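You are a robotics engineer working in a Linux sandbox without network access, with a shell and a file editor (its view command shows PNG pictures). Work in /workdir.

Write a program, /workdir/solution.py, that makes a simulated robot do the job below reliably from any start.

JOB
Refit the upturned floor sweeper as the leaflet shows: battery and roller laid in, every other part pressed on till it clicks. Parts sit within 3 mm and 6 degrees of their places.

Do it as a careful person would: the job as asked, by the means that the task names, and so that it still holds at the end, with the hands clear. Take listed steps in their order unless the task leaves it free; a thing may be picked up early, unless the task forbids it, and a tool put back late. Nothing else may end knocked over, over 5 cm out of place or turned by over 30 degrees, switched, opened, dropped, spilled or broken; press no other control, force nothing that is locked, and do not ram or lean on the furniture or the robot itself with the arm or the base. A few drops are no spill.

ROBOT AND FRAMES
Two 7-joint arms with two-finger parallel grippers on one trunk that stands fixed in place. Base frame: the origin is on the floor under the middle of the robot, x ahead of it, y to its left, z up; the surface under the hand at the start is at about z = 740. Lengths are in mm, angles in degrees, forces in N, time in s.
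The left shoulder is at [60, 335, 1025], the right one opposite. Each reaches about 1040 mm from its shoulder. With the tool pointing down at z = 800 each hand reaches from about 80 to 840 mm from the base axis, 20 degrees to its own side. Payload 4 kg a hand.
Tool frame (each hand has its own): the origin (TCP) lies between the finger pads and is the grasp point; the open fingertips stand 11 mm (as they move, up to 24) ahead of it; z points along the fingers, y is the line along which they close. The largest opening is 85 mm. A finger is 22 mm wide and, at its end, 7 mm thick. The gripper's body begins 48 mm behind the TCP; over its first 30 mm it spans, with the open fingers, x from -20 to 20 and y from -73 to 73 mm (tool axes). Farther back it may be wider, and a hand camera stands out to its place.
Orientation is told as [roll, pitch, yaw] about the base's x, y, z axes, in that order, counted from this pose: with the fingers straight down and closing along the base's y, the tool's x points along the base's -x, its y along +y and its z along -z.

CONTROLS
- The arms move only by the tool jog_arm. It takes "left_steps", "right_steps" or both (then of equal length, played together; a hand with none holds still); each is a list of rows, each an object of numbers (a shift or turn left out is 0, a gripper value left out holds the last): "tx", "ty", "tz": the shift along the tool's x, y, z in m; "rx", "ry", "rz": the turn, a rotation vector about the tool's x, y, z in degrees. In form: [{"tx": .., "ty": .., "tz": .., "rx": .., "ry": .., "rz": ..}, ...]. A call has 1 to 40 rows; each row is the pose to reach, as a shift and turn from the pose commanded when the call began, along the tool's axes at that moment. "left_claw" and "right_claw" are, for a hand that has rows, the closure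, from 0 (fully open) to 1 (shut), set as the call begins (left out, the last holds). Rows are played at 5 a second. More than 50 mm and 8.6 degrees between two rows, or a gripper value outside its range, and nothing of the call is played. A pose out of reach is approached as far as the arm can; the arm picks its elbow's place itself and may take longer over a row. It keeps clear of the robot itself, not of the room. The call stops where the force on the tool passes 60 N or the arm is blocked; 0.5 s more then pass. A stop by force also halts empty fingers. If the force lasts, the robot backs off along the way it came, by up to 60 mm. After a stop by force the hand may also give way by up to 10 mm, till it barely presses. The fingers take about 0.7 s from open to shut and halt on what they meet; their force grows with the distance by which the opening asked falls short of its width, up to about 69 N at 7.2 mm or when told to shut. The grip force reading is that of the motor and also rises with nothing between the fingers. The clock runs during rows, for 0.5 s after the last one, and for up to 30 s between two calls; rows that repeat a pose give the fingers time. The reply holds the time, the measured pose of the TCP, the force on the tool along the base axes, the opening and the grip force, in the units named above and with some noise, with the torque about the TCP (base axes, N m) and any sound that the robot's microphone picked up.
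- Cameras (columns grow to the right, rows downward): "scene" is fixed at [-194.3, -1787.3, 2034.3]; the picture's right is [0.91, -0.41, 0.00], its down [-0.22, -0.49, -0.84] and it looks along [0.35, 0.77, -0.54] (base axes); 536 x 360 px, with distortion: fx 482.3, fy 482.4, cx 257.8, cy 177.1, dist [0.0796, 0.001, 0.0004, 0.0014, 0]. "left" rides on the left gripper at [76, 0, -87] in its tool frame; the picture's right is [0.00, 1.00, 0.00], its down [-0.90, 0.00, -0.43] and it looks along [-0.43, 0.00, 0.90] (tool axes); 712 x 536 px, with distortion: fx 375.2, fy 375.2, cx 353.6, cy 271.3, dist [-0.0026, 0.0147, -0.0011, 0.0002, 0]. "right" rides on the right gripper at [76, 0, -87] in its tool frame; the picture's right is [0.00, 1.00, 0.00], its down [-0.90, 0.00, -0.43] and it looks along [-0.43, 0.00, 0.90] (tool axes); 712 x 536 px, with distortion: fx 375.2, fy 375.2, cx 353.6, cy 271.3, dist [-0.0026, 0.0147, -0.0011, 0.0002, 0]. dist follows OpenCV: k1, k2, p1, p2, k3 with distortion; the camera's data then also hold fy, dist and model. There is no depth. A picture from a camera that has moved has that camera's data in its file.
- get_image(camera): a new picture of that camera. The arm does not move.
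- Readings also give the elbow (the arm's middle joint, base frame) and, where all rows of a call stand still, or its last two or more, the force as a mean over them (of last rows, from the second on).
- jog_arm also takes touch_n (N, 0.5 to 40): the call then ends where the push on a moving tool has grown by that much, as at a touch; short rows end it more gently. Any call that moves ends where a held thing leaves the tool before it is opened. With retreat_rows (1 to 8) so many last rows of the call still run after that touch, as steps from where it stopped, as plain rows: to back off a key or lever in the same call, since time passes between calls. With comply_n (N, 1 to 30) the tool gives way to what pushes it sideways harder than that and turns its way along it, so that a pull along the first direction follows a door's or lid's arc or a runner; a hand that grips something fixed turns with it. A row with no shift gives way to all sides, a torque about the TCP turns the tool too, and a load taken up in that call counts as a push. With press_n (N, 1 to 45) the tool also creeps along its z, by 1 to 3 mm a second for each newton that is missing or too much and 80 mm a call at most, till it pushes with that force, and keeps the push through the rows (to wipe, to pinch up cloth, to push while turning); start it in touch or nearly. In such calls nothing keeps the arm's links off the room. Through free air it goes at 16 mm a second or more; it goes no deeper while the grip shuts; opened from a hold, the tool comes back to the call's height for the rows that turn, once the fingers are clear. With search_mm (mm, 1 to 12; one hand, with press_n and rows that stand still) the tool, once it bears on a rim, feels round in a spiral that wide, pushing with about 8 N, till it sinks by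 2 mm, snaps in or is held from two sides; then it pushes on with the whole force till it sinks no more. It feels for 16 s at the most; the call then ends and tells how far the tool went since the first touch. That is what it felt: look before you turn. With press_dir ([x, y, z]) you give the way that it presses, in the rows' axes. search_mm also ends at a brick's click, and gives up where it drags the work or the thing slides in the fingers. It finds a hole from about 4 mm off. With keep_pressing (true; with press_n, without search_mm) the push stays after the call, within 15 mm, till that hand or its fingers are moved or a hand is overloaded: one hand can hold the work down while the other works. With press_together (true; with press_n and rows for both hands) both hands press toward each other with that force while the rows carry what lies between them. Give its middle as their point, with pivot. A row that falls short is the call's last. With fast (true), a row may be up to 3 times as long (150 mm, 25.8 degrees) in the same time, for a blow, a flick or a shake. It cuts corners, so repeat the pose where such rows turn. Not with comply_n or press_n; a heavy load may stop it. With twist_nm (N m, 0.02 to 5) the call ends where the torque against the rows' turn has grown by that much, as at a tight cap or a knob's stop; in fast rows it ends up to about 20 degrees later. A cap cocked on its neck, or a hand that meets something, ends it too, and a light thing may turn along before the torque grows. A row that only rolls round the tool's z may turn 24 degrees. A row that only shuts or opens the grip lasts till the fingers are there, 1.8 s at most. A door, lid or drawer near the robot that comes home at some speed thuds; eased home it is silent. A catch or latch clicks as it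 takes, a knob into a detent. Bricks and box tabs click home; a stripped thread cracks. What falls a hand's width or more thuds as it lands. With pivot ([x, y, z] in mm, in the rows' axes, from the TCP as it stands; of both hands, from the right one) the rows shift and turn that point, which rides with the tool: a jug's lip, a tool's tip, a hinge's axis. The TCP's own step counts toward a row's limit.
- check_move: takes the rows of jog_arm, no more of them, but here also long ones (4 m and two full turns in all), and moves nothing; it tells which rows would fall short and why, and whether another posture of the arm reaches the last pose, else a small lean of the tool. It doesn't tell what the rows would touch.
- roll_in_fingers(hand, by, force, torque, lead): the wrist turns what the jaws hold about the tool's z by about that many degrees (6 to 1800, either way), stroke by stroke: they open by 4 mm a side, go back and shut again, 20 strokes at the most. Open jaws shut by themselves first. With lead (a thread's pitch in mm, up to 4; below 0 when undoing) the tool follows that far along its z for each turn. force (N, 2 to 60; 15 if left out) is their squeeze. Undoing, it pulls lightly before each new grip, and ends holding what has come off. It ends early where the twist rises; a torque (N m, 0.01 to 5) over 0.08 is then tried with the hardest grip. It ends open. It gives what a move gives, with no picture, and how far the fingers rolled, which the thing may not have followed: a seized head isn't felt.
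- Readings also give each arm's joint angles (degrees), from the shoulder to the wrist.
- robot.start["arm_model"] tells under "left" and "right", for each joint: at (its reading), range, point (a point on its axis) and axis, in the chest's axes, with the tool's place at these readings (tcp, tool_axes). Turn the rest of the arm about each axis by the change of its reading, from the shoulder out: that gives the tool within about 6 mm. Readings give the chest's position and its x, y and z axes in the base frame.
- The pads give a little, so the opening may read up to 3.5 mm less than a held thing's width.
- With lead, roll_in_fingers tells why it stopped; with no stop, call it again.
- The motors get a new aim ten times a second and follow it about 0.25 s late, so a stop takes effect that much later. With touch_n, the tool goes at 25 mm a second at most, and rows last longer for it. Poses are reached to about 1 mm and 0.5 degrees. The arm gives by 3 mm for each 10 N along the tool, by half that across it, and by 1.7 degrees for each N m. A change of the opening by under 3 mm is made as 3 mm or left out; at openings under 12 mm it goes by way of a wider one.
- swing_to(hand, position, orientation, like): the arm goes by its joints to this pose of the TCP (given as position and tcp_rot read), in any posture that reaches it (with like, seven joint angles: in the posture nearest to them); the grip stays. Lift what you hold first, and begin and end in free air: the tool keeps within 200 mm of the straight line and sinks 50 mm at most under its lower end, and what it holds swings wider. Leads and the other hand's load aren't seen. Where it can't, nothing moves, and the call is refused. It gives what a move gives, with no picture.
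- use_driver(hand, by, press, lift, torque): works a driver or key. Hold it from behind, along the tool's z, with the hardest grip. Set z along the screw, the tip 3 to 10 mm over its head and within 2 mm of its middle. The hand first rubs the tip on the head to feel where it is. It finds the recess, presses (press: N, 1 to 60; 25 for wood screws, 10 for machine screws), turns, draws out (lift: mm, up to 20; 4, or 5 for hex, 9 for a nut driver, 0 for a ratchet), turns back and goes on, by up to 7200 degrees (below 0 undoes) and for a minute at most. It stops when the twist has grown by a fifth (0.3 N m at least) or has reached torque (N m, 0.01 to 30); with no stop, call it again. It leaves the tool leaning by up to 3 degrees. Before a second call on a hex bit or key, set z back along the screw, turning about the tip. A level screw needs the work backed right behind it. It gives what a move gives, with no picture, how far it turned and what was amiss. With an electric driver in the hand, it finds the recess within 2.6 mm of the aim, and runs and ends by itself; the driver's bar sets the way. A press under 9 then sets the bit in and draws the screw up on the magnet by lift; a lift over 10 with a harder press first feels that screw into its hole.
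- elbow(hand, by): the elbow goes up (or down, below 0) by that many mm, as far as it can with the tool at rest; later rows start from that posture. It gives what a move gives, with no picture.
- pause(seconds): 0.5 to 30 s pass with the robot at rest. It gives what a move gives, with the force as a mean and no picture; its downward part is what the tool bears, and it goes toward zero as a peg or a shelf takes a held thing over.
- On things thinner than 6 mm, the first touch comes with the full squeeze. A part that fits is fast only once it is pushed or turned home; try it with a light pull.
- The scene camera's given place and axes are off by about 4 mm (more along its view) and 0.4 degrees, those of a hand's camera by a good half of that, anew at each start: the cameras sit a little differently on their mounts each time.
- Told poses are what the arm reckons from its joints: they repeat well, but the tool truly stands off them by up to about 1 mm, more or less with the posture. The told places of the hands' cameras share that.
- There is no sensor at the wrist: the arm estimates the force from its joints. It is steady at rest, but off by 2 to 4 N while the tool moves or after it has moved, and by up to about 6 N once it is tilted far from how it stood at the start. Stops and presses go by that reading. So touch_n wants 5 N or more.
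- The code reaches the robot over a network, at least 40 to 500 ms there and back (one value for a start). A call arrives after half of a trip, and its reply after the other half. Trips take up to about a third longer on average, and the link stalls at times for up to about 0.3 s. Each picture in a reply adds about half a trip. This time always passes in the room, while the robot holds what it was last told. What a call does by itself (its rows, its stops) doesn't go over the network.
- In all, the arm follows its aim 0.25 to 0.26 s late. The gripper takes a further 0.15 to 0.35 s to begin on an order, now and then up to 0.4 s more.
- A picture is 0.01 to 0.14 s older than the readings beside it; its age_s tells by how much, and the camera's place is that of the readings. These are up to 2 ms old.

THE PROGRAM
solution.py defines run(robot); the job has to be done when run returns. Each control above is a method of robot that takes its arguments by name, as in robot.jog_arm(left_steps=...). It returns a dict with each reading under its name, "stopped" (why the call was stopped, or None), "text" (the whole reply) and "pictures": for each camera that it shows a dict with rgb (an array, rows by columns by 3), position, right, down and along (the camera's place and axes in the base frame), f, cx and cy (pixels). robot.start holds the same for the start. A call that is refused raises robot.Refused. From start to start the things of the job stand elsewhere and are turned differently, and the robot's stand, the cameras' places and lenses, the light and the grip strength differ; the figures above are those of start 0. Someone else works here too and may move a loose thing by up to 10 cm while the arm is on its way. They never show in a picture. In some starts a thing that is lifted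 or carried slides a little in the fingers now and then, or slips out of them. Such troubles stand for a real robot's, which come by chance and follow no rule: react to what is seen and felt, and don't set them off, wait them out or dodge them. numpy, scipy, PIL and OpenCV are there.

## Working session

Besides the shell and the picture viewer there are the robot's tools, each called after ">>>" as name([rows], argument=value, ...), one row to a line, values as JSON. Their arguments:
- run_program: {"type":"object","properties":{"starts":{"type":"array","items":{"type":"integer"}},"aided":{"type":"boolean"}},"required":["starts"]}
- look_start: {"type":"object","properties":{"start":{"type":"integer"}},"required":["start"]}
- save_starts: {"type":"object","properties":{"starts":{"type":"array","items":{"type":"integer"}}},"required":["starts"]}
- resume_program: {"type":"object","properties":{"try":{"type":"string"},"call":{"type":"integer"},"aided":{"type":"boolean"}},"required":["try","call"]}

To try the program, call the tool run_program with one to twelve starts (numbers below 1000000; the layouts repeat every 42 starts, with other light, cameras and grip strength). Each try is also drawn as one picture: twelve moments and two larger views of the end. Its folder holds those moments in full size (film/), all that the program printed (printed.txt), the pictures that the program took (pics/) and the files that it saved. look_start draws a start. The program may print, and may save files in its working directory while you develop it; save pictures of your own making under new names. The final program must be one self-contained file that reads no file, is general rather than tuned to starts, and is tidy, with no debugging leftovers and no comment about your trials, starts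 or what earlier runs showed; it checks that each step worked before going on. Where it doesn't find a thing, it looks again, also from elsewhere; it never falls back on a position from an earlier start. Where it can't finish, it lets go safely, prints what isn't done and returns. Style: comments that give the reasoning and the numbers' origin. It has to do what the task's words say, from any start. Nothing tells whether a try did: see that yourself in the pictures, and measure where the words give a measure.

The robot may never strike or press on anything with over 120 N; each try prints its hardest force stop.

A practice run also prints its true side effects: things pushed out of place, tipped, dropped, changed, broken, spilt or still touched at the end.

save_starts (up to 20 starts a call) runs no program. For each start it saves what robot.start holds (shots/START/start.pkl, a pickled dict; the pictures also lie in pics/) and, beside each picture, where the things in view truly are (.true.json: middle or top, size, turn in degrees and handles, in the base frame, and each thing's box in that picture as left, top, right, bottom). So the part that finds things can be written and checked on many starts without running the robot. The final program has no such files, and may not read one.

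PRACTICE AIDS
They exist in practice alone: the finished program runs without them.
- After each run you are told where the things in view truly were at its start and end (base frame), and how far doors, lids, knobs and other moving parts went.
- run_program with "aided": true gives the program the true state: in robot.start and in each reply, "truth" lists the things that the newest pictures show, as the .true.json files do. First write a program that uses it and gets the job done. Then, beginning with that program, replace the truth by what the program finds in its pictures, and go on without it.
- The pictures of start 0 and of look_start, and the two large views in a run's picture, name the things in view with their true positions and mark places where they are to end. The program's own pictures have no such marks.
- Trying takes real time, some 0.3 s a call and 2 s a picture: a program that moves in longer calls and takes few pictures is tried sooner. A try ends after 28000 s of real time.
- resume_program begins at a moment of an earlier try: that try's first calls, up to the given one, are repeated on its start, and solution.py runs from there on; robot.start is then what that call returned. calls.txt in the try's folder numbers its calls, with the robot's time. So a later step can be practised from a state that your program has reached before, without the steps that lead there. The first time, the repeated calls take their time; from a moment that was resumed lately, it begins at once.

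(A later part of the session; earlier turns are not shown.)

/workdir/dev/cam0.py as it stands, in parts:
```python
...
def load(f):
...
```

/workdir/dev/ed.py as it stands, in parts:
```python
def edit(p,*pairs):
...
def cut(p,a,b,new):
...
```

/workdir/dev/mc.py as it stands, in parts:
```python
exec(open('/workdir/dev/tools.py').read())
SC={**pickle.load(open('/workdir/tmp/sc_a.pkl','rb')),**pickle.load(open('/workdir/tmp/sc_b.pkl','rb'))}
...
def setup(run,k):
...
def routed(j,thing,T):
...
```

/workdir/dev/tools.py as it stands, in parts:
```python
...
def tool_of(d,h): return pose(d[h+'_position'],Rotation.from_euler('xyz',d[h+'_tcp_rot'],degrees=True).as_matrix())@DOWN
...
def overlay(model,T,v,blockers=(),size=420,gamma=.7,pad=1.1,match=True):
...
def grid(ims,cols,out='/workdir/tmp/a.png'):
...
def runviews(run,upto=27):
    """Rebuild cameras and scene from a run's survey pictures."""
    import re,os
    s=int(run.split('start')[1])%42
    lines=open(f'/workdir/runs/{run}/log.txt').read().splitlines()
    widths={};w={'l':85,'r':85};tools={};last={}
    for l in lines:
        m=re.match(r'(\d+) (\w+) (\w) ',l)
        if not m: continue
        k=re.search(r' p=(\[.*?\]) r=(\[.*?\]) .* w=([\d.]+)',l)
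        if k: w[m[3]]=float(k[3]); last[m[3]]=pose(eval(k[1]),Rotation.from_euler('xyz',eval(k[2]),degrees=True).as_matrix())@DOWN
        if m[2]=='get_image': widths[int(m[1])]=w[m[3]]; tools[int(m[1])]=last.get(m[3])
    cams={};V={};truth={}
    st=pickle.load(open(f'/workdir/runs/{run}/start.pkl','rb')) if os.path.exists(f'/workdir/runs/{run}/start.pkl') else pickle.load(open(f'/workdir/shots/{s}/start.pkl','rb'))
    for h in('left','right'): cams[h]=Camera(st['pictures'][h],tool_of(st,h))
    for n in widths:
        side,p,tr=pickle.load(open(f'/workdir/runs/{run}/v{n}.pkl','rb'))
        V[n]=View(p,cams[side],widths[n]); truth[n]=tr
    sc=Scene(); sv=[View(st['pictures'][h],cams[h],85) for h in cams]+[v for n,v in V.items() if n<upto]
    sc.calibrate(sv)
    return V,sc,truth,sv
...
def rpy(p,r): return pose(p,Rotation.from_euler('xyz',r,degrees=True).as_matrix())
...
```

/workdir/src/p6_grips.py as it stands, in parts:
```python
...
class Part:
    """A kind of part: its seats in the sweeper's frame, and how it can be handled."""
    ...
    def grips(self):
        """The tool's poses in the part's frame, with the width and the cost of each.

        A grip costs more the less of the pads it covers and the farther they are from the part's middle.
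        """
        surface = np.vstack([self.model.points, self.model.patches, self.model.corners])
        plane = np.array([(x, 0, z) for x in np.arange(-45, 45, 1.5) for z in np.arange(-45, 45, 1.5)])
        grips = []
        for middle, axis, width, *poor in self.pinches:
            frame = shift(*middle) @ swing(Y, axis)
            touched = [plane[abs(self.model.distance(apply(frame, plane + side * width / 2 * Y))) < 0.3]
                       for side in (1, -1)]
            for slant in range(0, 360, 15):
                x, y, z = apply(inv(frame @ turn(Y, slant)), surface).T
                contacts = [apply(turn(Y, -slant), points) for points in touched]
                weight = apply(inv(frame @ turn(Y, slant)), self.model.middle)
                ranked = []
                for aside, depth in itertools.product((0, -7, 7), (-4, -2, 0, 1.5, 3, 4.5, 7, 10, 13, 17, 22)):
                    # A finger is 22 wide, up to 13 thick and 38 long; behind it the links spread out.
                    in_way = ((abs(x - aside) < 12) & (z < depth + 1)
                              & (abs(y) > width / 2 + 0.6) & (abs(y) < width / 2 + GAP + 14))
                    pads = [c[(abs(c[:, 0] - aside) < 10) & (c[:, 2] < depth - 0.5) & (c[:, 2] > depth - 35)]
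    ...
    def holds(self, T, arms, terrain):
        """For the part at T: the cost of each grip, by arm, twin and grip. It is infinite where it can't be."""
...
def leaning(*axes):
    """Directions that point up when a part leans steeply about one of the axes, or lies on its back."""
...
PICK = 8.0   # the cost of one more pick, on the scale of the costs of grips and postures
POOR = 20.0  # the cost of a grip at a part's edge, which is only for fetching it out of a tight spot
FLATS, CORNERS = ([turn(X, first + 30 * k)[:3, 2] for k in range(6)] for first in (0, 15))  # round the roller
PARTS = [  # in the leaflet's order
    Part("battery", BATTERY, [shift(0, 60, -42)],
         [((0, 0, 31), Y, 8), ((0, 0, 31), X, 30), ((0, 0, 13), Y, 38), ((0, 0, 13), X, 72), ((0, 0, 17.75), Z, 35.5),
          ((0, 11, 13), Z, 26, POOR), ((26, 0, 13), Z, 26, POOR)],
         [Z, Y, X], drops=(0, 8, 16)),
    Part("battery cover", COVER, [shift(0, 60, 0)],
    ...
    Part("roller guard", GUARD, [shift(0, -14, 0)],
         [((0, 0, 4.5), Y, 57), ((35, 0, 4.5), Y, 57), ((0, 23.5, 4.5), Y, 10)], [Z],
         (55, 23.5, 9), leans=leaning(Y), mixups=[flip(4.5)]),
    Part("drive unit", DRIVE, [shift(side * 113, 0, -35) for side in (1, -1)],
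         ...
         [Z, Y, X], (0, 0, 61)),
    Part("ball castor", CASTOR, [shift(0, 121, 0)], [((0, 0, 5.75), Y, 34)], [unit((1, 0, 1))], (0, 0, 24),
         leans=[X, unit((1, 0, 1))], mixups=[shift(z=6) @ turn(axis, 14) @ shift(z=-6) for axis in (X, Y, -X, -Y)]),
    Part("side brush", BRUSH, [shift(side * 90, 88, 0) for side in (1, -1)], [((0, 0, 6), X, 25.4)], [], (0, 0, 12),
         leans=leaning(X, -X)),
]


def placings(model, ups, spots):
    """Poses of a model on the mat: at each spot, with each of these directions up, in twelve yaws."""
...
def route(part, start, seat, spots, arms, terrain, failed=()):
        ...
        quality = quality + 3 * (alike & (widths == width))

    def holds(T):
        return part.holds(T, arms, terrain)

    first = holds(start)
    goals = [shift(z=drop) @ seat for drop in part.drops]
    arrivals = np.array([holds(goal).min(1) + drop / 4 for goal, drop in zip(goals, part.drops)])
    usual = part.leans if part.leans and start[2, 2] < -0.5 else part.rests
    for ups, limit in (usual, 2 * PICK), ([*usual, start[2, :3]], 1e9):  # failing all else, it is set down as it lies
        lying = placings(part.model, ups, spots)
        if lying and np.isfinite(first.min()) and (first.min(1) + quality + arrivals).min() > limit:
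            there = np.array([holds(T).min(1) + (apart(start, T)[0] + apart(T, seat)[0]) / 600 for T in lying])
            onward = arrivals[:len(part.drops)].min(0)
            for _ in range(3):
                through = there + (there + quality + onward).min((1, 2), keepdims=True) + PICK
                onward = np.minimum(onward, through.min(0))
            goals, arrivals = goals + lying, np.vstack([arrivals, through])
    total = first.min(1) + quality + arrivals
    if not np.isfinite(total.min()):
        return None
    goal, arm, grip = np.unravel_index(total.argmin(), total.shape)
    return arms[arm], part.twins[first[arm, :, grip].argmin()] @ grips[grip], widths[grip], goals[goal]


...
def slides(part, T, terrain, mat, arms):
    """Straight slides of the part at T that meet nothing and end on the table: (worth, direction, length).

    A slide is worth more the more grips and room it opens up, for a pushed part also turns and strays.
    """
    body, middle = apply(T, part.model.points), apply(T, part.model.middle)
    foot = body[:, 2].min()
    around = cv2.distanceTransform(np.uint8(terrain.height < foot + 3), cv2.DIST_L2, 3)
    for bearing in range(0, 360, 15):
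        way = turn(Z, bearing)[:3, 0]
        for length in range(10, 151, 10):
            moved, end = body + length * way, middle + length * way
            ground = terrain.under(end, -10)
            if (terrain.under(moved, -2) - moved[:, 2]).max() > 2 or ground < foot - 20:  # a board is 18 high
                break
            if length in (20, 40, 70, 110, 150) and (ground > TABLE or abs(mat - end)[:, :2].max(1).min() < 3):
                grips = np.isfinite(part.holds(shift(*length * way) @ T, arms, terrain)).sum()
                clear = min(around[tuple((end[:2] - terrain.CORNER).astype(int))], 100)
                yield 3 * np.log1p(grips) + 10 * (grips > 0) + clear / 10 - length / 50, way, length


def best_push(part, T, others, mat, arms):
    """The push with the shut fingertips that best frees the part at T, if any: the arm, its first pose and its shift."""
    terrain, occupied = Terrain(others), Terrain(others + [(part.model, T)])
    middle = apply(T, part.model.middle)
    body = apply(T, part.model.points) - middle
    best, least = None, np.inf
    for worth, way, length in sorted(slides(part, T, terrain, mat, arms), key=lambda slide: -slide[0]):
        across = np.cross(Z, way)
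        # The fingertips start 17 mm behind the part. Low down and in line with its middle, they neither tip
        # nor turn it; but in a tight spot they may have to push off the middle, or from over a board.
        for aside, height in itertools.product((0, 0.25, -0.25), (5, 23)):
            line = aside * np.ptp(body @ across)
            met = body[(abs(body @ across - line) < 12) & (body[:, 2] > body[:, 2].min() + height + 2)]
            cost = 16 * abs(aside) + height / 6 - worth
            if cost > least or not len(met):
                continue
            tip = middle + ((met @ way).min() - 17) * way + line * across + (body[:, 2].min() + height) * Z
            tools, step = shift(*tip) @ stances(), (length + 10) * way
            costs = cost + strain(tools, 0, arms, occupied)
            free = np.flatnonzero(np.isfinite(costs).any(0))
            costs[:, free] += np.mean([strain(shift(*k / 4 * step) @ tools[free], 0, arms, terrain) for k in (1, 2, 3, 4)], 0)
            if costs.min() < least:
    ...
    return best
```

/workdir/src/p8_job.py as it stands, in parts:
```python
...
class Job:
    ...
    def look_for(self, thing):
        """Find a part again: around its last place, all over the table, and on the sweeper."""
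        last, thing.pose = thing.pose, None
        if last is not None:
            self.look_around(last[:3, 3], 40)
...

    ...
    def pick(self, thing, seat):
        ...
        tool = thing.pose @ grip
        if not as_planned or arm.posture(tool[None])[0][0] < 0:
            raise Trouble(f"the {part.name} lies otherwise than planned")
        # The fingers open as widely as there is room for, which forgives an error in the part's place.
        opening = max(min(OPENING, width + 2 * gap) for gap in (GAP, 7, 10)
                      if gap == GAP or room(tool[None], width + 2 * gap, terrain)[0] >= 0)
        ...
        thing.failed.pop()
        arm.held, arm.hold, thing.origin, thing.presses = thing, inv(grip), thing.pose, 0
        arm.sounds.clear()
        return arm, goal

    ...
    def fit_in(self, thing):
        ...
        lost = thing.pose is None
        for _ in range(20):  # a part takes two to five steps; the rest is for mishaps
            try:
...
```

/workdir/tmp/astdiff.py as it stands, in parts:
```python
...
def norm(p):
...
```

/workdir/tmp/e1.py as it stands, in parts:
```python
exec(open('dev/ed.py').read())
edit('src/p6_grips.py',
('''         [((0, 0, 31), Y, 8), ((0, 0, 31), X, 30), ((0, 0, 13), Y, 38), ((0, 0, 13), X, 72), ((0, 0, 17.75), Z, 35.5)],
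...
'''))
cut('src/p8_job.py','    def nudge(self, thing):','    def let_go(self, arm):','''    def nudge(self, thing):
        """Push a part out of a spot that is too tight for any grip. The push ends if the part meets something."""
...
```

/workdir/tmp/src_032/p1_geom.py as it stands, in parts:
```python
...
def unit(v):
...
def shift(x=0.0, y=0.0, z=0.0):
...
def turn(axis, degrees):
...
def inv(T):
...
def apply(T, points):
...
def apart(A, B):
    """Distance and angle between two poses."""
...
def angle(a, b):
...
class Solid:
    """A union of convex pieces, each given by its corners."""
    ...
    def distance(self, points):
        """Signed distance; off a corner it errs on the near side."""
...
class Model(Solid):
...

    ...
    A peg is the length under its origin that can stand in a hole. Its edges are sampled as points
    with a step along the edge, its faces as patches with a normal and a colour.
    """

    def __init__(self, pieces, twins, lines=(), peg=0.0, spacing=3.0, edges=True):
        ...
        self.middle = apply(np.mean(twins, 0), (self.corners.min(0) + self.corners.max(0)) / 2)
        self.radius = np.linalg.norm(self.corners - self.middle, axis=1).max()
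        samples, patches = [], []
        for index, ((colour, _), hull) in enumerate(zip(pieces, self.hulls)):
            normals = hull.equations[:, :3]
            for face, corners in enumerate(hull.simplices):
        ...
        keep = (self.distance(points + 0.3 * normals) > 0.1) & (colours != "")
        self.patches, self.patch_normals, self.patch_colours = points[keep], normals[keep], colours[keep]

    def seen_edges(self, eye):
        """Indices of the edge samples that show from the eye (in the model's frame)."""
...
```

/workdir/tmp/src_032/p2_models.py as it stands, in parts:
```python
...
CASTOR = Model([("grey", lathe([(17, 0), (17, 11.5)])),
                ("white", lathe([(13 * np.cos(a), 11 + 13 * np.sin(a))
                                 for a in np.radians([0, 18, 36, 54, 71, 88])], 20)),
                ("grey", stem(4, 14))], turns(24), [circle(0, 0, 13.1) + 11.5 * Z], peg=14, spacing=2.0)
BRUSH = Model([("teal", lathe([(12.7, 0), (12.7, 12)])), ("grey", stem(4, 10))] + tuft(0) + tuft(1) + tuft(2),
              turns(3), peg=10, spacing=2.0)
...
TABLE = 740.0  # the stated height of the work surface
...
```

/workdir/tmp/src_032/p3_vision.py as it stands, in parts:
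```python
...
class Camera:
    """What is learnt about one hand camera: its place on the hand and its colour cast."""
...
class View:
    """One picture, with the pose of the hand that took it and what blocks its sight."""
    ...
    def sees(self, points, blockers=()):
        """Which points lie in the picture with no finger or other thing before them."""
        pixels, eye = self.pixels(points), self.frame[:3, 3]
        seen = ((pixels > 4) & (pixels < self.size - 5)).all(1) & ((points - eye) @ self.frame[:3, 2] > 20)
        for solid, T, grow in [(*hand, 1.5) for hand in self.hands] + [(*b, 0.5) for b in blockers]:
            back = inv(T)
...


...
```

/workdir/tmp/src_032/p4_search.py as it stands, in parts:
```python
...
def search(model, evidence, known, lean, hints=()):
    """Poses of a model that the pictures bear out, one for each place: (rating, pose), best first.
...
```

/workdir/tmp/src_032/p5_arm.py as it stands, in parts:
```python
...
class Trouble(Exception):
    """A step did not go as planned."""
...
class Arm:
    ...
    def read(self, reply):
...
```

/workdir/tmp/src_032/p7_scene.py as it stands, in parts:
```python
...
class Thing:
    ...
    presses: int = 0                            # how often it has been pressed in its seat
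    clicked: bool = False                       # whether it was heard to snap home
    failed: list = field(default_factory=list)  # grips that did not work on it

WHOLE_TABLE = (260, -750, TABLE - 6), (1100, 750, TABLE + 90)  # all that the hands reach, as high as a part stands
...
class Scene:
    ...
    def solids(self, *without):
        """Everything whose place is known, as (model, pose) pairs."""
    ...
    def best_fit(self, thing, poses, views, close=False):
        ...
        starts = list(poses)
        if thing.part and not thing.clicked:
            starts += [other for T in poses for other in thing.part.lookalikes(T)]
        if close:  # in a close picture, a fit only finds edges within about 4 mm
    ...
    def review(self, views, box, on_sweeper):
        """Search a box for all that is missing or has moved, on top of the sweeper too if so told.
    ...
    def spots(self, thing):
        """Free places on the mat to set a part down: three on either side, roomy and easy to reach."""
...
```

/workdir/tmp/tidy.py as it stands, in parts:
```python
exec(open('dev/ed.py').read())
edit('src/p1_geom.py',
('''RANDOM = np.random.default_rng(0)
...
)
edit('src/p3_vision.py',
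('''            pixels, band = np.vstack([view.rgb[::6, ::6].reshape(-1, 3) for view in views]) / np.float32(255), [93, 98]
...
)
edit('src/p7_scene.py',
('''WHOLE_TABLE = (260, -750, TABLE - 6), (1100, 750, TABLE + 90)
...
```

>>> run_program(starts=[168,169,170,171,172,173,174,153], aided=true)

```text
start 168: the program ran to its end; ended at 2284 s after 708 calls; force stops 0; side effects: none; picture: runs/033_start168/film.png
truly, at the start (base frame, mm): floor sweeper middle [649.0, -70.0, 775.0], turned -86.0 degrees; battery pack middle [724.0, 175.0, 776.0], turned -93.0 degrees; brush roller middle [581.0, 279.0, 775.0], turned -3.0 degrees; battery cover middle [729.0, -322.0, 761.0], turned -93.0 degrees; roller guard middle [582.0, -416.0, 759.0], turned -3.0 degrees; drive unit middle [482.0, 174.0, 779.0], turned -161.0 degrees; side brush middle [632.0, 179.0, 759.0], turned -93.0 degrees; drive unit middle [706.0, -453.0, 779.0], turned -110.0 degrees; side brush middle [638.0, -317.0, 759.0], turned -93.0 degrees; ball castor middle [726.0, 272.0, 763.0], turned -93.0 degrees; roller board middle [623.0, 215.0, 749.0], turned -93.0 degrees; guard board middle [625.0, -356.0, 749.0], turned -93.0 degrees
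truly, at the end (base frame, mm): floor sweeper middle [650.0, -69.0, 775.0], turned -86.0 degrees; brush roller middle [636.0, -70.0, 802.0], turned -86.0 degrees; battery cover middle [710.0, -65.0, 814.0], turned 94.0 degrees; roller guard middle [636.0, -71.0, 812.0], turned 94.0 degrees; drive unit middle [641.0, 43.0, 806.0], turned 95.0 degrees; side brush middle [701.0, 117.0, 781.0], turned -96.0 degrees; drive unit middle [659.0, -182.0, 806.0], turned 94.0 degrees; side brush middle [739.0, -144.0, 812.0], turned 34.0 degrees; ball castor middle [808.0, 5.0, 757.0], turned 50.0 degrees; guard board middle [625.0, -357.0, 749.0], turned -93.0 degrees
truly, parts that move: pizza box right front ear turns from 90 (shut) to 0 (open) degrees: -0 at the start, -0 to -0 on the way, -0 at the end
FAILED the ball castor would not go into its place at call 488
FAILED the side brush would not go into its place at call 706

start 169: the program ran to its end; ended at 1262 s after 494 calls; force stops 0; side effects: none; picture: runs/033_start169/film.png
truly, at the start (base frame, mm): floor sweeper middle [517.0, 21.0, 775.0], turned 101.0 degrees; battery pack middle [625.0, 284.0, 776.0], turned -91.0 degrees; brush roller middle [478.0, 383.0, 775.0], turned -1.0 degrees; battery cover middle [632.0, -230.0, 761.0], turned -90.0 degrees; roller guard middle [564.0, -384.0, 756.0], turned -27.0 degrees; drive unit middle [417.0, 288.0, 788.0], turned -1.0 degrees; side brush middle [532.0, 285.0, 759.0], turned -91.0 degrees; drive unit middle [450.0, -211.0, 779.0], turned -30.0 degrees; side brush middle [541.0, -230.0, 759.0], turned -90.0 degrees; ball castor middle [731.0, 390.0, 757.0], turned 102.0 degrees; roller board middle [522.0, 321.0,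 749.0], turned -91.0 degrees; guard board middle [530.0, -270.0, 749.0], turned -90.0 degrees
truly, at the end (base frame, mm): floor sweeper middle [517.0, 21.0, 775.0], turned 101.0 degrees; brush roller middle [531.0, 23.0, 802.0], turned 101.0 degrees; battery cover middle [458.0, 10.0, 814.0], turned -80.0 degrees; roller guard middle [531.0, 24.0, 812.0], turned 101.0 degrees; drive unit middle [497.0, 132.0, 806.0], turned 101.0 degrees; side brush middle [421.0, 86.0, 812.0], turned -139.0 degrees; drive unit middle [538.0, -90.0, 806.0], turned 100.0 degrees; side brush middle [451.0, -73.0, 812.0], turned -20.0 degrees; ball castor middle [398.0, -1.0, 815.0], turned -22.0 degrees; roller board middle [522.0, 321.0, 749.0], turned -91.0 degrees; guard board middle [565.0, -255.0, 749.0], turned -94.0 degrees

start 170: the program ran to its end; ended at 1438 s after 558 calls; force stops 0; side effects: none; picture: runs/033_start170/film.png
truly, at the start (base frame, mm): floor sweeper middle [584.0, -14.0, 775.0], turned -93.0 degrees; battery pack middle [683.0, 225.0, 776.0], turned -90.0 degrees; brush roller middle [488.0, 480.0, 757.0], turned 174.0 degrees; battery cover middle [694.0, -279.0, 761.0], turned -93.0 degrees; roller guard middle [547.0, -374.0, 759.0], turned -3.0 degrees; drive unit middle [439.0, 261.0, 779.0], turned 139.0 degrees; side brush middle [591.0, 225.0, 759.0], turned -90.0 degrees; drive unit middle [487.0, -268.0, 788.0], turned -3.0 degrees; side brush middle [603.0, -274.0, 759.0], turned -93.0 degrees; ball castor middle [796.0, 326.0, 757.0], turned 74.0 degrees; roller board middle [580.0, 260.0, 749.0], turned -90.0 degrees; guard board middle [590.0, -314.0, 749.0], turned -93.0 degrees
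truly, at the end (base frame, mm): floor sweeper middle [585.0, -14.0, 775.0], turned -93.0 degrees; brush roller middle [571.0, -14.0, 802.0], turned -93.0 degrees; battery cover middle [645.0, -18.0, 814.0], turned 87.0 degrees; roller guard middle [571.0, -14.0, 812.0], turned 87.0 degrees; drive unit middle [592.0, 98.0, 806.0], turned 87.0 degrees; side brush middle [672.0, 61.0, 812.0], turned 147.0 degrees; drive unit middle [578.0, -127.0, 806.0], turned -93.0 degrees; side brush middle [678.0, -110.0, 812.0], turned -94.0 degrees; ball castor middle [706.0, -22.0, 815.0], turned -122.0 degrees; guard board middle [590.0, -314.0, 749.0], turned -93.0 degrees; roller board middle [580.0, 260.0, 749.0], turned -90.0 degrees

start 171: the program ran to its end; ended at 1452 s after 558 calls; force stops 0; side effects: none; picture: runs/033_start171/film.png
truly, at the start (base frame, mm): floor sweeper middle [572.0, -23.0, 775.0], turned -92.0 degrees; battery pack middle [616.0, 217.0, 776.0], turned -92.0 degrees; brush roller middle [487.0, 361.0, 774.0], turned -103.0 degrees; battery cover middle [644.0, -267.0, 761.0], turned -84.0 degrees; roller guard middle [514.0, -383.0, 759.0], turned 6.0 degrees; drive unit middle [399.0, 223.0, 779.0], turned 80.0 degrees; side brush middle [524.0, 220.0, 759.0], turned -92.0 degrees; drive unit middle [431.0, -279.0, 779.0], turned -88.0 degrees; side brush middle [554.0, -277.0, 759.0], turned -84.0 degrees; ball castor middle [681.0, 421.0, 757.0], turned -107.0 degrees; roller board middle [514.0, 255.0, 749.0], turned -92.0 degrees; guard board middle [547.0, -317.0, 749.0], turned -84.0 degrees
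truly, at the end (base frame, mm): floor sweeper middle [573.0, -23.0, 775.0], turned -92.0 degrees; brush roller middle [559.0, -22.0, 802.0], turned -92.0 degrees; battery cover middle [633.0, -25.0, 814.0], turned -92.0 degrees; roller guard middle [559.0, -23.0, 812.0], turned 88.0 degrees; drive unit middle [577.0, 90.0, 806.0], turned 88.0 degrees; side brush middle [659.0, 74.0, 812.0], turned 27.0 degrees; drive unit middle [569.0, -136.0, 806.0], turned -92.0 degrees; side brush middle [669.0, -116.0, 812.0], turned -92.0 degrees; ball castor middle [694.0, -27.0, 815.0], turned 68.0 degrees; guard board middle [547.0, -317.0, 749.0], turned -84.0 degrees; roller board middle [514.0, 255.0, 749.0], turned -92.0 degrees
FAILED the roller guard would not go into its place at call 267

start 172: the program ran to its end; ended at 1236 s after 493 calls; force stops 0; side effects: none; picture: runs/033_start172/film.png
truly, at the start (base frame, mm): floor sweeper middle [513.0, 3.0, 775.0], turned -92.0 degrees; battery pack middle [628.0, 274.0, 776.0], turned -96.0 degrees; brush roller middle [615.0, 546.0, 757.0], turned 141.0 degrees; battery cover middle [623.0, -243.0, 761.0], turned -92.0 degrees; roller guard middle [478.0, -341.0, 759.0], turned -2.0 degrees; drive unit middle [389.0, 299.0, 779.0], turned 149.0 degrees; side brush middle [537.0, 284.0, 759.0], turned -96.0 degrees; drive unit middle [415.0, -238.0, 779.0], turned 127.0 degrees; side brush middle [531.0, -241.0, 759.0], turned -92.0 degrees; ball castor middle [636.0, 371.0, 763.0], turned -96.0 degrees; guard board middle [520.0, -280.0, 749.0], turned -92.0 degrees; roller board middle [530.0, 320.0, 749.0], turned -96.0 degrees
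truly, at the end (base frame, mm): floor sweeper middle [513.0, 3.0, 775.0], turned -92.0 degrees; brush roller middle [499.0, 4.0, 802.0], turned -92.0 degrees; battery cover middle [573.0, 1.0, 814.0], turned -92.0 degrees; roller guard middle [499.0, 3.0, 812.0], turned 88.0 degrees; drive unit middle [517.0, 116.0, 806.0], turned -92.0 degrees; side brush middle [614.0, 90.0, 812.0], turned -92.0 degrees; drive unit middle [509.0, -110.0, 806.0], turned -92.0 degrees; side brush middle [608.0, -90.0, 812.0], turned -92.0 degrees; ball castor middle [634.0, -1.0, 815.0], turned -132.0 degrees; roller board middle [530.0, 321.0, 749.0], turned -96.0 degrees; guard board middle [520.0, -280.0, 749.0], turned -92.0 degrees
solution.py:1748: UserWarning: Gimbal lock detected. Setting third angle to zero since it is not possible to uniquely determine all angles.
  note("route", part.name, arm.side, width, thing.pose @ grip @ DOWN, goal)  # DEV

start 173: the program ran to its end; ended at 4040 s after 1246 calls; force stops 0; side effects: none; picture: runs/033_start173/film.png
truly, at the start (base frame, mm): floor sweeper middle [614.0, 9.0, 775.0], turned -90.0 degrees; battery pack middle [677.0, 267.0, 776.0], turned -88.0 degrees; brush roller middle [551.0, 453.0, 757.0], turned 179.0 degrees; battery cover middle [697.0, -227.0, 761.0], turned -90.0 degrees; roller guard middle [555.0, -329.0, 759.0], turned 0.0 degrees; drive unit middle [473.0, 283.0, 779.0], turned 93.0 degrees; side brush middle [585.0, 263.0, 759.0], turned -88.0 degrees; drive unit middle [466.0, -231.0, 779.0], turned 115.0 degrees; side brush middle [605.0, -227.0, 759.0], turned -90.0 degrees; ball castor middle [671.0, 364.0, 763.0], turned -88.0 degrees; roller board middle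 [573.0, 298.0, 749.0], turned -88.0 degrees; guard board middle [595.0, -267.0, 749.0], turned -90.0 degrees
truly, at the end (base frame, mm): floor sweeper middle [622.0, 12.0, 775.0], turned -91.0 degrees; brush roller middle [607.0, 11.0, 802.0], turned -91.0 degrees; battery cover middle [682.0, 11.0, 814.0], turned -91.0 degrees; roller guard middle [608.0, 12.0, 812.0], turned 89.0 degrees; drive unit middle [623.0, 125.0, 806.0], turned -91.0 degrees; side brush middle [628.0, 174.0, 747.0], turned -129.0 degrees; drive unit middle [620.0, -101.0, 806.0], turned -91.0 degrees; roller board middle [573.0, 298.0, 749.0], turned -88.0 degrees; guard board middle [595.0, -267.0, 749.0], turned -90.0 degrees
truly, parts that move: pizza box right front ear turns from 90 (shut) to 0 (open) degrees: -0 at the start, -0 to -0 on the way, -0 at the end
FAILED the side brush was not found at call 897
FAILED the side brush would not go into its place at call 1245

start 174: the program ran to its end; ended at 1708 s after 667 calls; force stops 0; side effects: none; picture: runs/033_start174/film.png
truly, at the start (base frame, mm): floor sweeper middle [499.0, 25.0, 775.0], turned 177.0 degrees; battery pack middle [633.0, 275.0, 776.0], turned -90.0 degrees; brush roller middle [419.0, 380.0, 775.0], turned 76.0 degrees; battery cover middle [643.0, -223.0, 761.0], turned -92.0 degrees; roller guard middle [498.0, -321.0, 759.0], turned -2.0 degrees; drive unit middle [405.0, 237.0, 779.0], turned 173.0 degrees; side brush middle [541.0, 275.0, 759.0], turned -90.0 degrees; drive unit middle [417.0, -246.0, 779.0], turned 163.0 degrees; side brush middle [552.0, -220.0, 759.0], turned -92.0 degrees; ball castor middle [630.0, 372.0, 763.0], turned -90.0 degrees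; guard board middle [540.0, -260.0, 749.0], turned -92.0 degrees; roller board middle [530.0, 310.0, 749.0], turned -90.0 degrees
truly, at the end (base frame, mm): floor sweeper middle [500.0, 25.0, 775.0], turned 177.0 degrees; brush roller middle [500.0, 40.0, 802.0], turned 177.0 degrees; battery cover middle [496.0, -34.0, 814.0], turned 177.0 degrees; roller guard middle [376.0, -133.0, 768.0], turned 2.0 degrees; drive unit middle [612.0, 19.0, 806.0], turned -3.0 degrees; side brush middle [584.0, -78.0, 812.0], turned 176.0 degrees; drive unit middle [387.0, 32.0, 806.0], turned -3.0 degrees; side brush middle [414.0, -52.0, 812.0], turned -63.0 degrees; ball castor middle [492.0, -95.0, 815.0], turned -132.0 degrees; roller board middle [530.0, 310.0, 749.0], turned -90.0 degrees; guard board middle [540.0, -260.0, 749.0], turned -92.0 degrees
FAILED the roller guard would not go into its place at call 416

start 153: the program ran to its end; ended at 1181 s after 503 calls; force stops 0; side effects: none; picture: runs/033_start153/film.png
truly, at the start (base frame, mm): floor sweeper middle [546.0, -17.0, 775.0], turned -88.0 degrees; battery pack middle [613.0, 233.0, 776.0], turned -88.0 degrees; brush roller middle [544.0, 377.0, 772.0], turned -84.0 degrees; battery cover middle [631.0, -278.0, 761.0], turned -87.0 degrees; roller guard middle [494.0, -386.0, 759.0], turned 3.0 degrees; drive unit middle [375.0, 378.0, 774.0], turned 92.0 degrees; side brush middle [520.0, 229.0, 759.0], turned -88.0 degrees; drive unit middle [424.0, -288.0, 788.0], turned 3.0 degrees; side brush middle [539.0, -282.0, 759.0], turned -87.0 degrees; ball castor middle [606.0, 330.0, 763.0], turned -88.0 degrees; roller board middle [508.0, 264.0, 749.0], turned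 -88.0 degrees; guard board middle [531.0, -322.0, 749.0], turned -87.0 degrees; sweeper leaflet middle [846.0, -49.0, 873.0], turned -88.0 degrees
truly, at the end (base frame, mm): floor sweeper middle [546.0, -17.0, 775.0], turned -88.0 degrees; brush roller middle [532.0, -18.0, 802.0], turned -88.0 degrees; battery cover middle [606.0, -15.0, 814.0], turned -88.0 degrees; roller guard middle [532.0, -17.0, 812.0], turned 92.0 degrees; drive unit middle [543.0, 96.0, 806.0], turned 92.0 degrees; side brush middle [642.0, 76.0, 812.0], turned -89.0 degrees; side brush middle [631.0, -95.0, 812.0], turned 31.0 degrees; ball castor middle [667.0, -13.0, 815.0], turned -89.0 degrees; guard board middle [530.0, -323.0, 749.0], turned -87.0 degrees; roller board middle [508.0, 264.0, 749.0], turned -88.0 degrees
```

```bash
cd /workdir && python dev/dsum.py 033 4 | cut -c1-620; grep -c DROP runs/033*/log.txt | tr '\n' ' '
```

```text
start153 205:driveun w20 w61 !uinwiw w61 | 261:driveun w61 !adngtN w61 w20 w34 STOP340slip !csootf w34 w25 | 387:sidebr w25 w25 w25 !otsbap w25 w25
start168 151:rollegu w57 w61 !uinwiw w61 | 257:driveun NUDGE263 - NUDGE275 - w61 w20 w34 | 335:ballca NUDGE344 - NUDGE357 - NUDGE370 - - - - - - - - - - - - - - - - - FAILED488 w25 | 497:sidebr w25 w25 STOP524slip !pintmo w25 !binwiw w25 w25 | 571:sidebr - - - - - - - - - - - - - - - - - - - FAILED706
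start169 34:batte w30 w11 STOP70slip !csootf w11 w33 | 116:rolle NUDGE126 - w33 w57 STOP173slip !gsootf w57 w20 | 261:driveun w61 STOP274slip !usootf w61 w20 w34 | 328:ballca w34 w34 !bclotp w34 w25
start170 70:batteco w72 !bclotp w72 w50 w11 !cinwiw w11 w33 | 384:sidebr NUDGE393 - NUDGE405 - NUDGE418 - NUDGE430 - NUDGE442 - NUDGE455 - NUDGE468 - w25 w25
start171 74:batteco w9 !otbcap w11 w33 | 174:rollegu w57 !rglotp w57 !rglotp w57 !rglotp w57 !rglotp w57 !rglotp w57 !rglotp w57 !rglotp w57 !rglotp w57 !rglotp w57 !rglotp w57 !rglotp w57 !rglotp w57 !rglotp w57 !rglotp w57 w57 w57 !ginwiw w57 FAILED267 w61 | 275:driveun w61 w20 STOP298slip !usootf w61 w20 w61 | 449:sidebr w25 w25 STOP474slip !bsootf w25 w25
start172 210:driveun w61 !uinwiw w61 w20 w61 | 325:ballca NUDGE334 - NUDGE347 - w34 w34 w25
start173 34:batte w72 w30 !binwiw w30 w11 | 91:batteco w38 !twttbc w38 w38 !cinwiw w11 w33 | 174:rolle w33 w33 w33 w57 | 274:driveun w61 STOP286slip !usootf w61 w20 w61 | 346:driveun w20 w34 STOP387slip !csootf w34 w34 STOP429 w25 | 440:sidebr w25 !binwiw - - - - - - - - - FAILED897 w25 | 906:sidebr - - - - - - - - - - - - - - - - - - - FAILED1245
start174 70:batteco w11 STOP85slip !csootf w33 | 111:rolle w33 STOP126slip !rsootf w33 w57 | 166:rollegu NUDGE175 - NUDGE188 - NUDGE201 - NUDGE213 - NUDGE225 - NUDGE238 - NUDGE253 - NUDGE266 - NUDGE279 - NUDGE292 - NUDGE305 - NUDGE318 - NUDGE331 - NUDGE344 - NUDGE357 - NUDGE370 - NUDGE383 - NUDGE396 - NUDGE409 - FAILED416 w61 | 424:driveun w61 w20 STOP447slip !usootf w20 w61
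runs/033_start153/log.txt:7 runs/033_start168/log.txt:9 runs/033_start169/log.txt:7 runs/033_start170/log.txt:9 runs/033_start171/log.txt:9 runs/033_start172/log.txt:9 runs/033_start173/log.txt:8 runs/033_start174/log.txt:9 
```

```bash
cd /workdir && cat > dev/peek.py <<'EOF'
import sys,pickle,glob,re,numpy as np,cv2
exec(open('/workdir/dev/tools.py').read())
ims=[]
for a in sys.argv[1:]:
    run,n,name=a.split(':'); n=int(n)
    ns=sorted(int(re.search(r'v(\d+)',f)[1]) for f in glob.glob(f'/workdir/runs/{run}/v*.pkl')); ns=[k for k in ns if k<=n][-2:]
    L=open(f'/workdir/runs/{run}/log.txt').read().split(f'\n{n+1} ')[0]
    m=re.findall(r'# (?:found|refit) '+name+r'[a-z ]* [\d.]+ <(\[.*?\]) (\[.*?\])>',L)[-1]; T=rpy(eval(m[0]),eval(m[1]))
    model=[p.model for p in PARTS if p.name.startswith(name)][-1 if name=='roller g' else 0]
    st=pickle.load(open(f'/workdir/runs/{run}/start.pkl','rb'))
    for k in ns:
        side,p,tr=pickle.load(open(f'/workdir/runs/{run}/v{k}.pkl','rb')); v=View(p,Camera(st['pictures'][side],tool_of(st,side)),85)
        im=overlay(model,T,v,size=310,pad=max(1.3,75/model.radius)); cv2.putText(im,f"{run[-3:]} v{k}",(2,12),0,.45,(0,255,255)); ims.append(im)
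    print(a,m,[(t['centre']) for t in tr or [] if t['name'].replace('brush roller','roller').startswith(name)])
grid(ims,4)
EOF
OMP_NUM_THREADS=1 python dev/peek.py 033_start168:488:ball 033_start168:706:side 033_start171:230:"roller g" 033_start173:500:side 033_start173:1245:side 033_start174:416:"roller g"
```

```text
033_start168:488:ball ('[811.8, 2.3, 759.5]', '[-136.6, 7.1, 25.3]') [[808.0, 5.0, 757.0]]
033_start168:706:side ('[702.5, 119.2, 769.5]', '[82.1, 13.8, -96.2]') [[701.0, 117.0, 781.0], [739.0, -144.0, 812.0]]
033_start171:230:roller g ('[753.2, -499.5, 748.6]', '[-179.9, 0.3, -149.5]') [[754.0, -499.0, 748.0]]
033_start173:500:side ('[620.6, 184.5, 747.5]', '[52.6, -10.3, -16.4]') [[628.0, 174.0, 747.0], [605.0, -227.0, 759.0]]
033_start173:1245:side ('[618.1, 179.5, 747.9]', '[-22.9, -34.9, 126.2]') [[628.0, 174.0, 747.0], [714.0, -86.0, 821.0]]
033_start174:416:roller g ('[376.4, -133.7, 768.6]', '[90.0, 0.2, -178.5]') [[376.0, -133.0, 768.0]]
```

View /workdir/tmp/a.png

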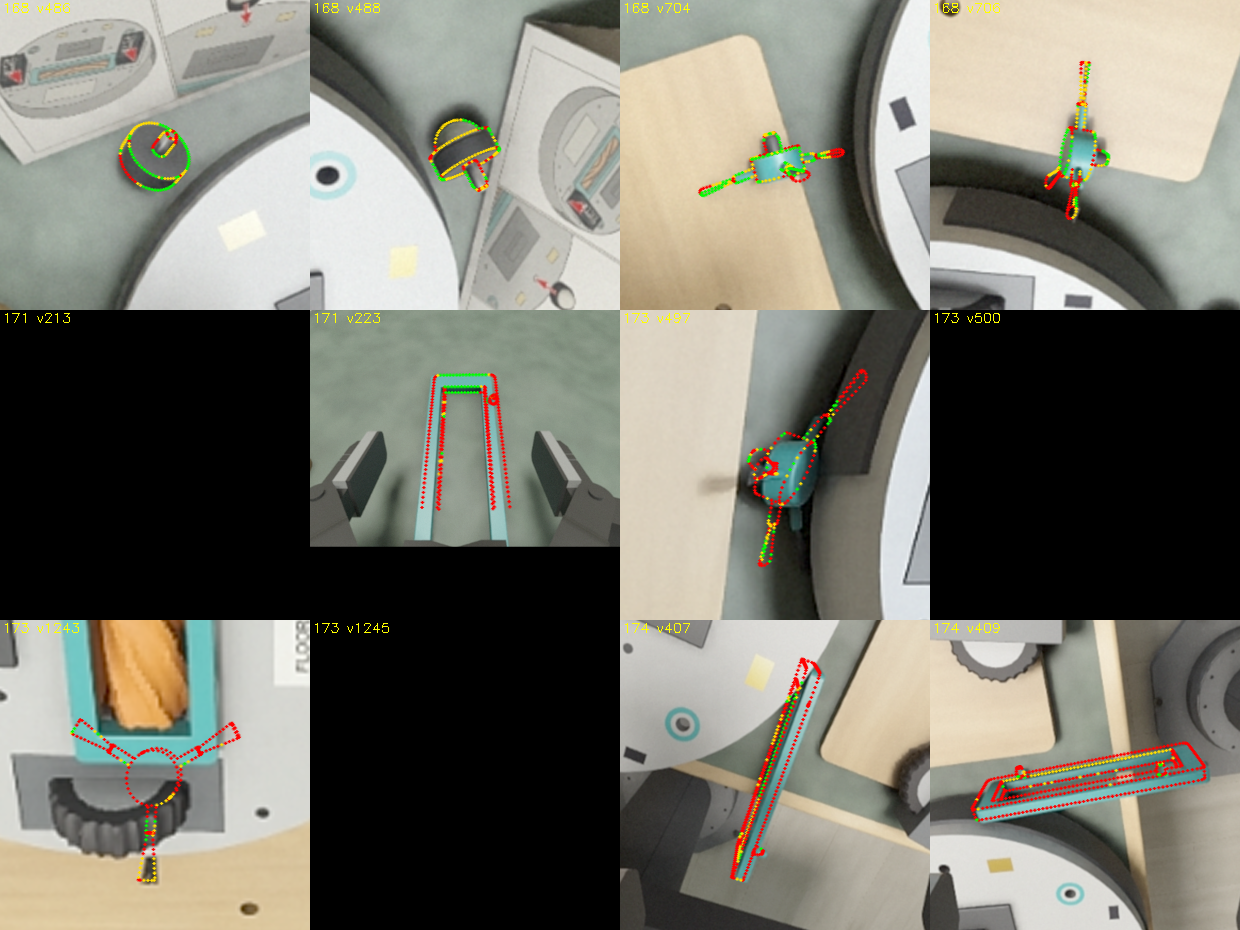

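```bash
cd /workdir && f(){ awk -v a=$2 -v b=$3 '/^[0-9]+ /{n=$1} n>=a&&n<=b&&/^# (DROP|found|refit|route|NUDGE)/{print n,$0}' runs/033_start$1/log.txt | sed -E 's/> 0\.[0-9]+ <.*//; s/\.[0-9]\b//g; s/# //' | cut -c1-130; }; f 171 170 195; echo; f 168 330 380; echo; f 170 380 450; echo; f 174 160 205
```

```text
174 DROP roller guard 7 16 <[537, -189, 835] [0, -0, 50]>
183 found roller guard 0.78 <[575, -258, 775] [179, 6, 40]
183 found side brush 0.20 <[586, -212, 773] [93, 15, -154]
183 found side brush 0.22 <[634, -213, 777] [92, -10, 180]
183 route roller guard right 57 <[572, -260, 790] [0, 8, -139]> <[752, -498, 749] [180, -0, -150]>
185 refit roller guard 0.77 <[574, -259, 766] [0, 5, 40]> [9, 179]
185 route roller guard right 57 <[576, -258, 789] [-0, -5, -139]> <[557, -22, 810] [0, 0, -91]>
187 refit roller guard 0.75 <[575, -259, 775] [-179, 5, 40]> [9, 180]
187 route roller guard right 57 <[572, -261, 790] [-0, 9, -139]> <[752, -498, 749] [180, -0, -150]>
189 refit roller guard 0.77 <[574, -259, 766] [-0, -5, -139]> [9, 179]
189 route roller guard right 57 <[576, -258, 789] [-0, -5, -139]> <[557, -22, 810] [0, 0, -91]>
191 refit roller guard 0.75 <[575, -258, 775] [179, -5, -139]> [9, 179]
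191 route roller guard right 57 <[572, -261, 790] [-0, 9, -139]> <[752, -498, 749] [180, -0, -150]>
193 refit roller guard 0.77 <[574, -259, 766] [-0, -5, -139]> [9, 180]
193 route roller guard right 57 <[576, -258, 789] [-0, -5, -139]> <[557, -22, 810] [0, 0, -91]>
195 refit roller guard 0.75 <[575, -259, 775] [179, -5, -139]> [9, 179]
195 route roller guard right 57 <[572, -261, 790] [-0, 9, -139]> <[752, -498, 749] [180, -0, -150]>

330 refit ball castor 0.83 <[725, 274, 757] [0, -10, 127]> [1, 6]
335 DROP ball castor 7 15 <[752, 78, 834] [0, -4, 125]>
344 found ball castor 0.64 <[783, 43, 760] [-178, 43, -19]
344 NUDGE <[756, 84, 770] [-180, -38, -90]> [21, -21, 0]
357 found ball castor 0.68 <[798, 28, 760] [138, -15, -144]
357 NUDGE <[781, 72, 769] [158, 0, 30]> [15, -26, 0]
370 found ball castor 0.70 <[804, 11, 760] [138, -16, -163]
370 NUDGE <[778, 56, 785] [142, 0, 30]> [21, -21, 0]

384 DROP side brush 6 11 <[649, 114, 836] [-0, 0, 147]>
393 found side brush 0.62 <[663, 133, 748] [41, 0, -24]
393 NUDGE <[636, 156, 785] [129, -24, -18]> [26, 15, 0]
405 found side brush 0.52 <[667, 134, 746] [46, -2, -32]
405 found side brush 0.64 <[666, 133, 749] [42, -0, -28]
405 NUDGE <[650, 153, 788] [176, 6, 59]> [80, 0, 0]
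418 found side brush 0.71 <[700, 129, 749] [43, 0, 57]
418 NUDGE <[659, 155, 789] [168, -18, -58]> [50, 0, 0]
430 found side brush 0.73 <[702, 126, 749] [43, 0, 59]
430 NUDGE <[661, 152, 789] [168, -18, -58]> [50, 0, 0]
442 found side brush 0.73 <[703, 123, 748] [43, 0, 61]
442 NUDGE <[662, 150, 788] [168, 18, 58]> [50, 0, 0]

161 refit roller guard 0.84 <[498, -320, 758] [1, -0, -1]> [1, 1]
166 DROP roller guard 9 18 <[499, -126, 827] [0, -0, -2]>
175 found roller guard 0.81 <[499, -136, 768] [89, 0, 174]
175 NUDGE <[609, -155, 788] [180, 38, -60]> [-80, 0, 0]
188 found roller guard 0.78 <[428, -130, 768] [90, 0, 172]
188 NUDGE <[528, -158, 788] [-176, -6, 89]> [-29, 7, 0]
201 found roller guard 0.66 <[411, -117, 768] [90, -0, -6]
201 NUDGE <[349, -88, 788] [180, 8, 60]> [21, -21, 0]
```

```bash
cd /workdir && rm -rf tmp/src_033 && cp -r src tmp/src_033 && cat > tmp/e2.py <<'EOF'
exec(open('dev/ed.py').read())
edit('src/p1_geom.py',
('''    with a step along the edge, its faces as patches with a normal and a colour.
''','''    with a step along the edge, its faces as patches with a normal and a colour. A piece with no
    colour is a tuft of bristles: it shows in pictures, but gives way to whatever it meets.
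'''),
('''        self.radius = np.linalg.norm(self.corners - self.middle, axis=1).max()
''','''        self.radius = np.linalg.norm(self.corners - self.middle, axis=1).max()
        firm = Solid([corners for colour, corners in pieces if colour])
        self.corners = firm.corners
'''),
('''        self.patches, self.patch_normals, self.patch_colours = points[keep], normals[keep], colours[keep]
''','''        self.patches, self.patch_normals, self.patch_colours = points[keep], normals[keep], colours[keep]
        self.surface = np.vstack([self.points[firm.distance(self.points) < 0.1], self.patches, self.corners])
'''))
edit('src/p3_vision.py',
('''        """Which points lie in the picture with no finger or other thing before them."""
''','''        """Which points lie in the picture with no finger, table or other thing before them."""
'''),
('''        for solid, T, grow in [(*hand, 1.5)''','''        seen &= points[:, 2] > TABLE - 4
        for solid, T, grow in [(*hand, 1.5)'''))
edit('src/p6_grips.py',
('''        surface = np.vstack([self.model.points, self.model.patches, self.model.corners])
''',''),
('''turn(Y, slant)), surface).T''','''turn(Y, slant)), self.model.surface).T'''),
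('''((35, 0, 4.5), Y, 57), ((0, 23.5, 4.5), Y, 10)], [Z],
         (55, 23.5, 9), leans''','''((35, 0, 4.5), Y, 57), ((0, 23.5, 4.5), Y, 10), ((0, 23.5, 4.5), Z, 9, POOR)],
         [Z], (55, 23.5, 9), leans'''),
('''    Part("ball castor", CASTOR, [shift(0, 121, 0)], [((0, 0, 5.75), Y, 34)], [unit((1, 0, 1))], (0, 0, 24),
         leans=[X, unit((1, 0, 1))], mixups''','''    Part("ball castor", CASTOR, [shift(0, 121, 0)], [((0, 0, 5.75), Y, 34), ((0, 0, -7), Y, 8, POOR)],
         [unit((1, 0, 1))], (0, 0, 24), leans=[X, unit((1, 0, 1))],
         mixups'''),
('''    Part("side brush", BRUSH, [shift(side * 90, 88, 0) for side in (1, -1)], [((0, 0, 6), X, 25.4)], [], (0, 0, 12),
         leans=leaning(X, -X)),
''','''    Part("side brush", BRUSH, [shift(side * 90, 88, 0) for side in (1, -1)],
         [((0, 0, 6), X, 25.4), ((0, -8, 6), Z, 12, POOR), ((0, 0, -5), X, 8, POOR), ((0, 19, 7.8), X, 4, POOR)],
         [], (0, 0, 12), leans=leaning(X, -X)),
'''),
('''    body, middle = apply(T, part.model.points), apply(T, part.model.middle)
''','''    body, middle = apply(T, part.model.surface), apply(T, part.model.middle)
'''),
('''    body = apply(T, part.model.points) - middle
''','''    body = apply(T, part.model.surface) - middle
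'''),
('''                clear = min(around[tuple((end[:2] - terrain.CORNER).astype(int))], 100)
                yield 3 * np.log1p(grips) + 10 * (grips > 0) + clear / 10 - length / 50, way, length
''','''                before, after = (min(around[tuple((p[:2] - terrain.CORNER).astype(int))], 100) for p in (middle, end))
                if grips or after > before + 10:
                    yield 3 * np.log1p(grips) + 10 * (grips > 0) + after / 10 - length / 50, way, length
'''),
('''POOR = 20.0  # the cost of a grip at a part's edge, which is only for fetching it out of a tight spot
''','''POOR = 20.0  # the cost of a grip on an edge, a stem or an arm: it is only for fetching a fallen part
'''))
cut('src/p6_grips.py','    usual = part.leans if','    if not np.isfinite(total.min()):\n        return None','''    if not np.isfinite(first.min()):
        return None
    if (first.min(1) + quality + arrivals).min() > 2 * PICK:
        lying = placings(part.model, part.leans if part.leans and start[2, 2] < -0.5 else part.rests, spots)
        if lying:
            there = np.array([holds(T).min(1) + (apart(start, T)[0] + apart(T, seat)[0]) / 600 for T in lying])
            onward = arrivals.min(0)
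            for _ in range(3):
                through = there + (there + quality + onward).min((1, 2), keepdims=True) + PICK
                onward = np.minimum(onward, through.min(0))
            goals, arrivals = goals + lying, np.vstack([arrivals, through])
    if spots and not np.isfinite((first.min(1) + arrivals).min()):
        # With no whole way in sight, it is fetched out to open mat and let drop from as nearly upright as can be.
        up = start[2, :3]
        ups = [turn(np.cross(up, Z), by)[:3, :3] @ up for by in np.arange(0, angle(up, Z) + 1, 15)]
        goals = placings(part.model, ups, spots[:2])
        arrivals = np.array([holds(T).min(1) + angle(T[:3, 2], Z) / 5 for T in goals])
    total = first.min(1) + quality + arrivals
''')
edit('src/p7_scene.py',
('''    clicked: bool = False ''','''    doubts: int = 0                             # how often a close look has overturned the plan to pick it
    clicked: bool = False '''),
('''        if thing.part and not thing.clicked:
            starts +=''','''        if thing.part and not thing.clicked and thing.doubts < 2:  # single pictures can contradict each other for ever
            starts +='''))
edit('src/p8_job.py',
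('''        last, thing.pose = thing.pose, None
''','''        last, thing.pose, thing.doubts = thing.pose, None, 0
'''),
('''[0][0] < 0:
            raise Trouble(f"the {part.name} lies otherwise than planned")
''','''[0][0] < 0:
            thing.doubts += 1
            raise Trouble(f"the {part.name} lies otherwise than planned")
'''),
('''        arm.held, arm.hold, thing.origin, thing.presses = thing, inv(grip), thing.pose, 0
''','''        arm.held, arm.hold = thing, inv(grip)
        thing.origin, thing.presses, thing.doubts = thing.pose, 0, 0
'''),
('''        for _ in range(20):  # a part''','''        for _ in range(25):  # a part'''))
EOF
python tmp/e2.py && dev/build.sh dev/x_drop.py && cat > tmp/cases.py <<'EOF'
import sys; A=sys.argv[1:]; sys.argv=sys.argv[:1]
exec(open('/workdir/dev/mc.py').read())
import os
for p in PARTS: print(p.name,{float(w):int((p.grips[1]==w).sum()) for w in sorted(set(p.grips[1]))}) if A[0]=='0' else 0
C=[('033_start168',6,[783,43,760],[-178,43,-19]),('033_start168',6,[811.8,2.3,759.5],[-136.6,7.1,25.3]),('033_start168',8,[702.5,119.2,769.5],[82.1,13.8,-96.2]),
('033_start173',7,[620.6,184.5,747.5],[52.6,-10.3,-16.4]),('033_start170',7,[663,133,748],[41,0,-24]),('033_start174',3,[499,-136,768],[89,0,174])]
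for i,(run,k,p,r) in enumerate(C):
    if i%2!=int(A[0]): continue
    f=f'/workdir/tmp/sc_{run}.pkl'
    if not os.path.exists(f):
        V,sc,truth,sv=runviews(run); sc.review(sv,WHOLE_TABLE,False); pickle.dump(([t.pose for t in sc.things],sc.mat),open(f,'wb'))
    SC[run]=pickle.load(open(f,'rb')); j,thing=setup(run,k); T=rpy(p,r)
    if k==7: j.scene.parts[7].pose,j.scene.parts[8].pose=sorted([j.scene.parts[7].pose,j.scene.parts[8].pose],key=lambda T:-T[1,3])
    s=f"{run} {thing.part.name[:9]:9} up{np.round(T[2,:3],1)}"; t0=time.time()
    for n in range(3):
        thing.pose=T; leg=routed(j,thing,T)
        if leg: s+=f" grip w{leg[2]} lean{angle((T@leg[1])[:3,2],-Z):.0f} to up{np.round(leg[3][2,:3],1)}"; break
        pts,bare=j.scene.mat; p=best_push(thing.part,T,j.scene.solids(thing),pts[bare>15],j.arms)
        if not p: s+=' STUCK'; break
        s+=f" push{np.round(p[2][:2])} lean{angle(p[1][:3,2],-Z):.0f}"; T=shift(*p[2]-10*unit(p[2]))@T
    print(s,f"{time.time()-t0:.0f}s",flush=True)
EOF
export OMP_NUM_THREADS=1; (python tmp/cases.py 0 > tmp/o0 & sleep 60; python tmp/cases.py 1 > tmp/o1; wait); cat tmp/o0 tmp/o1 | sed 's/  */ /g'
```

```text
2127 solution.py
battery {8.0: 110, 26.0: 700, 30.0: 88, 35.5: 672, 38.0: 952, 72.0: 1398}
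battery cover {9.0: 580, 11.4: 98, 38.0: 88, 50.0: 754, 72.0: 6}
roller {33.4: 10510}
roller guard {9.0: 400, 10.0: 790, 57.0: 1574}
drive unit {20.0: 314, 35.0: 82, 42.0: 354, 55.4: 6, 61.0: 420}
ball castor {8.0: 156, 34.0: 1392}
side brush {4.0: 276, 8.0: 36, 12.0: 176, 25.4: 336}
033_start168 ball cast up[-0.7 -0. -0.7] grip w8 lean48 to up[1. 0. 0.] 11s
033_start168 side brus up[-0.2 1. 0.1] grip w4.0 lean15 to up[-0.1 0.4 0.9] 2s
033_start168 ball cast up[-0.1 -0.7 -0.7] STUCK 2s
033_start173 side brus up[0.2 0.8 0.6] grip w4.0 lean13 to up[0. 0. 1.] 0sbash:  7095 Killed                     python tmp/cases.py 1 > tmp/o1
```

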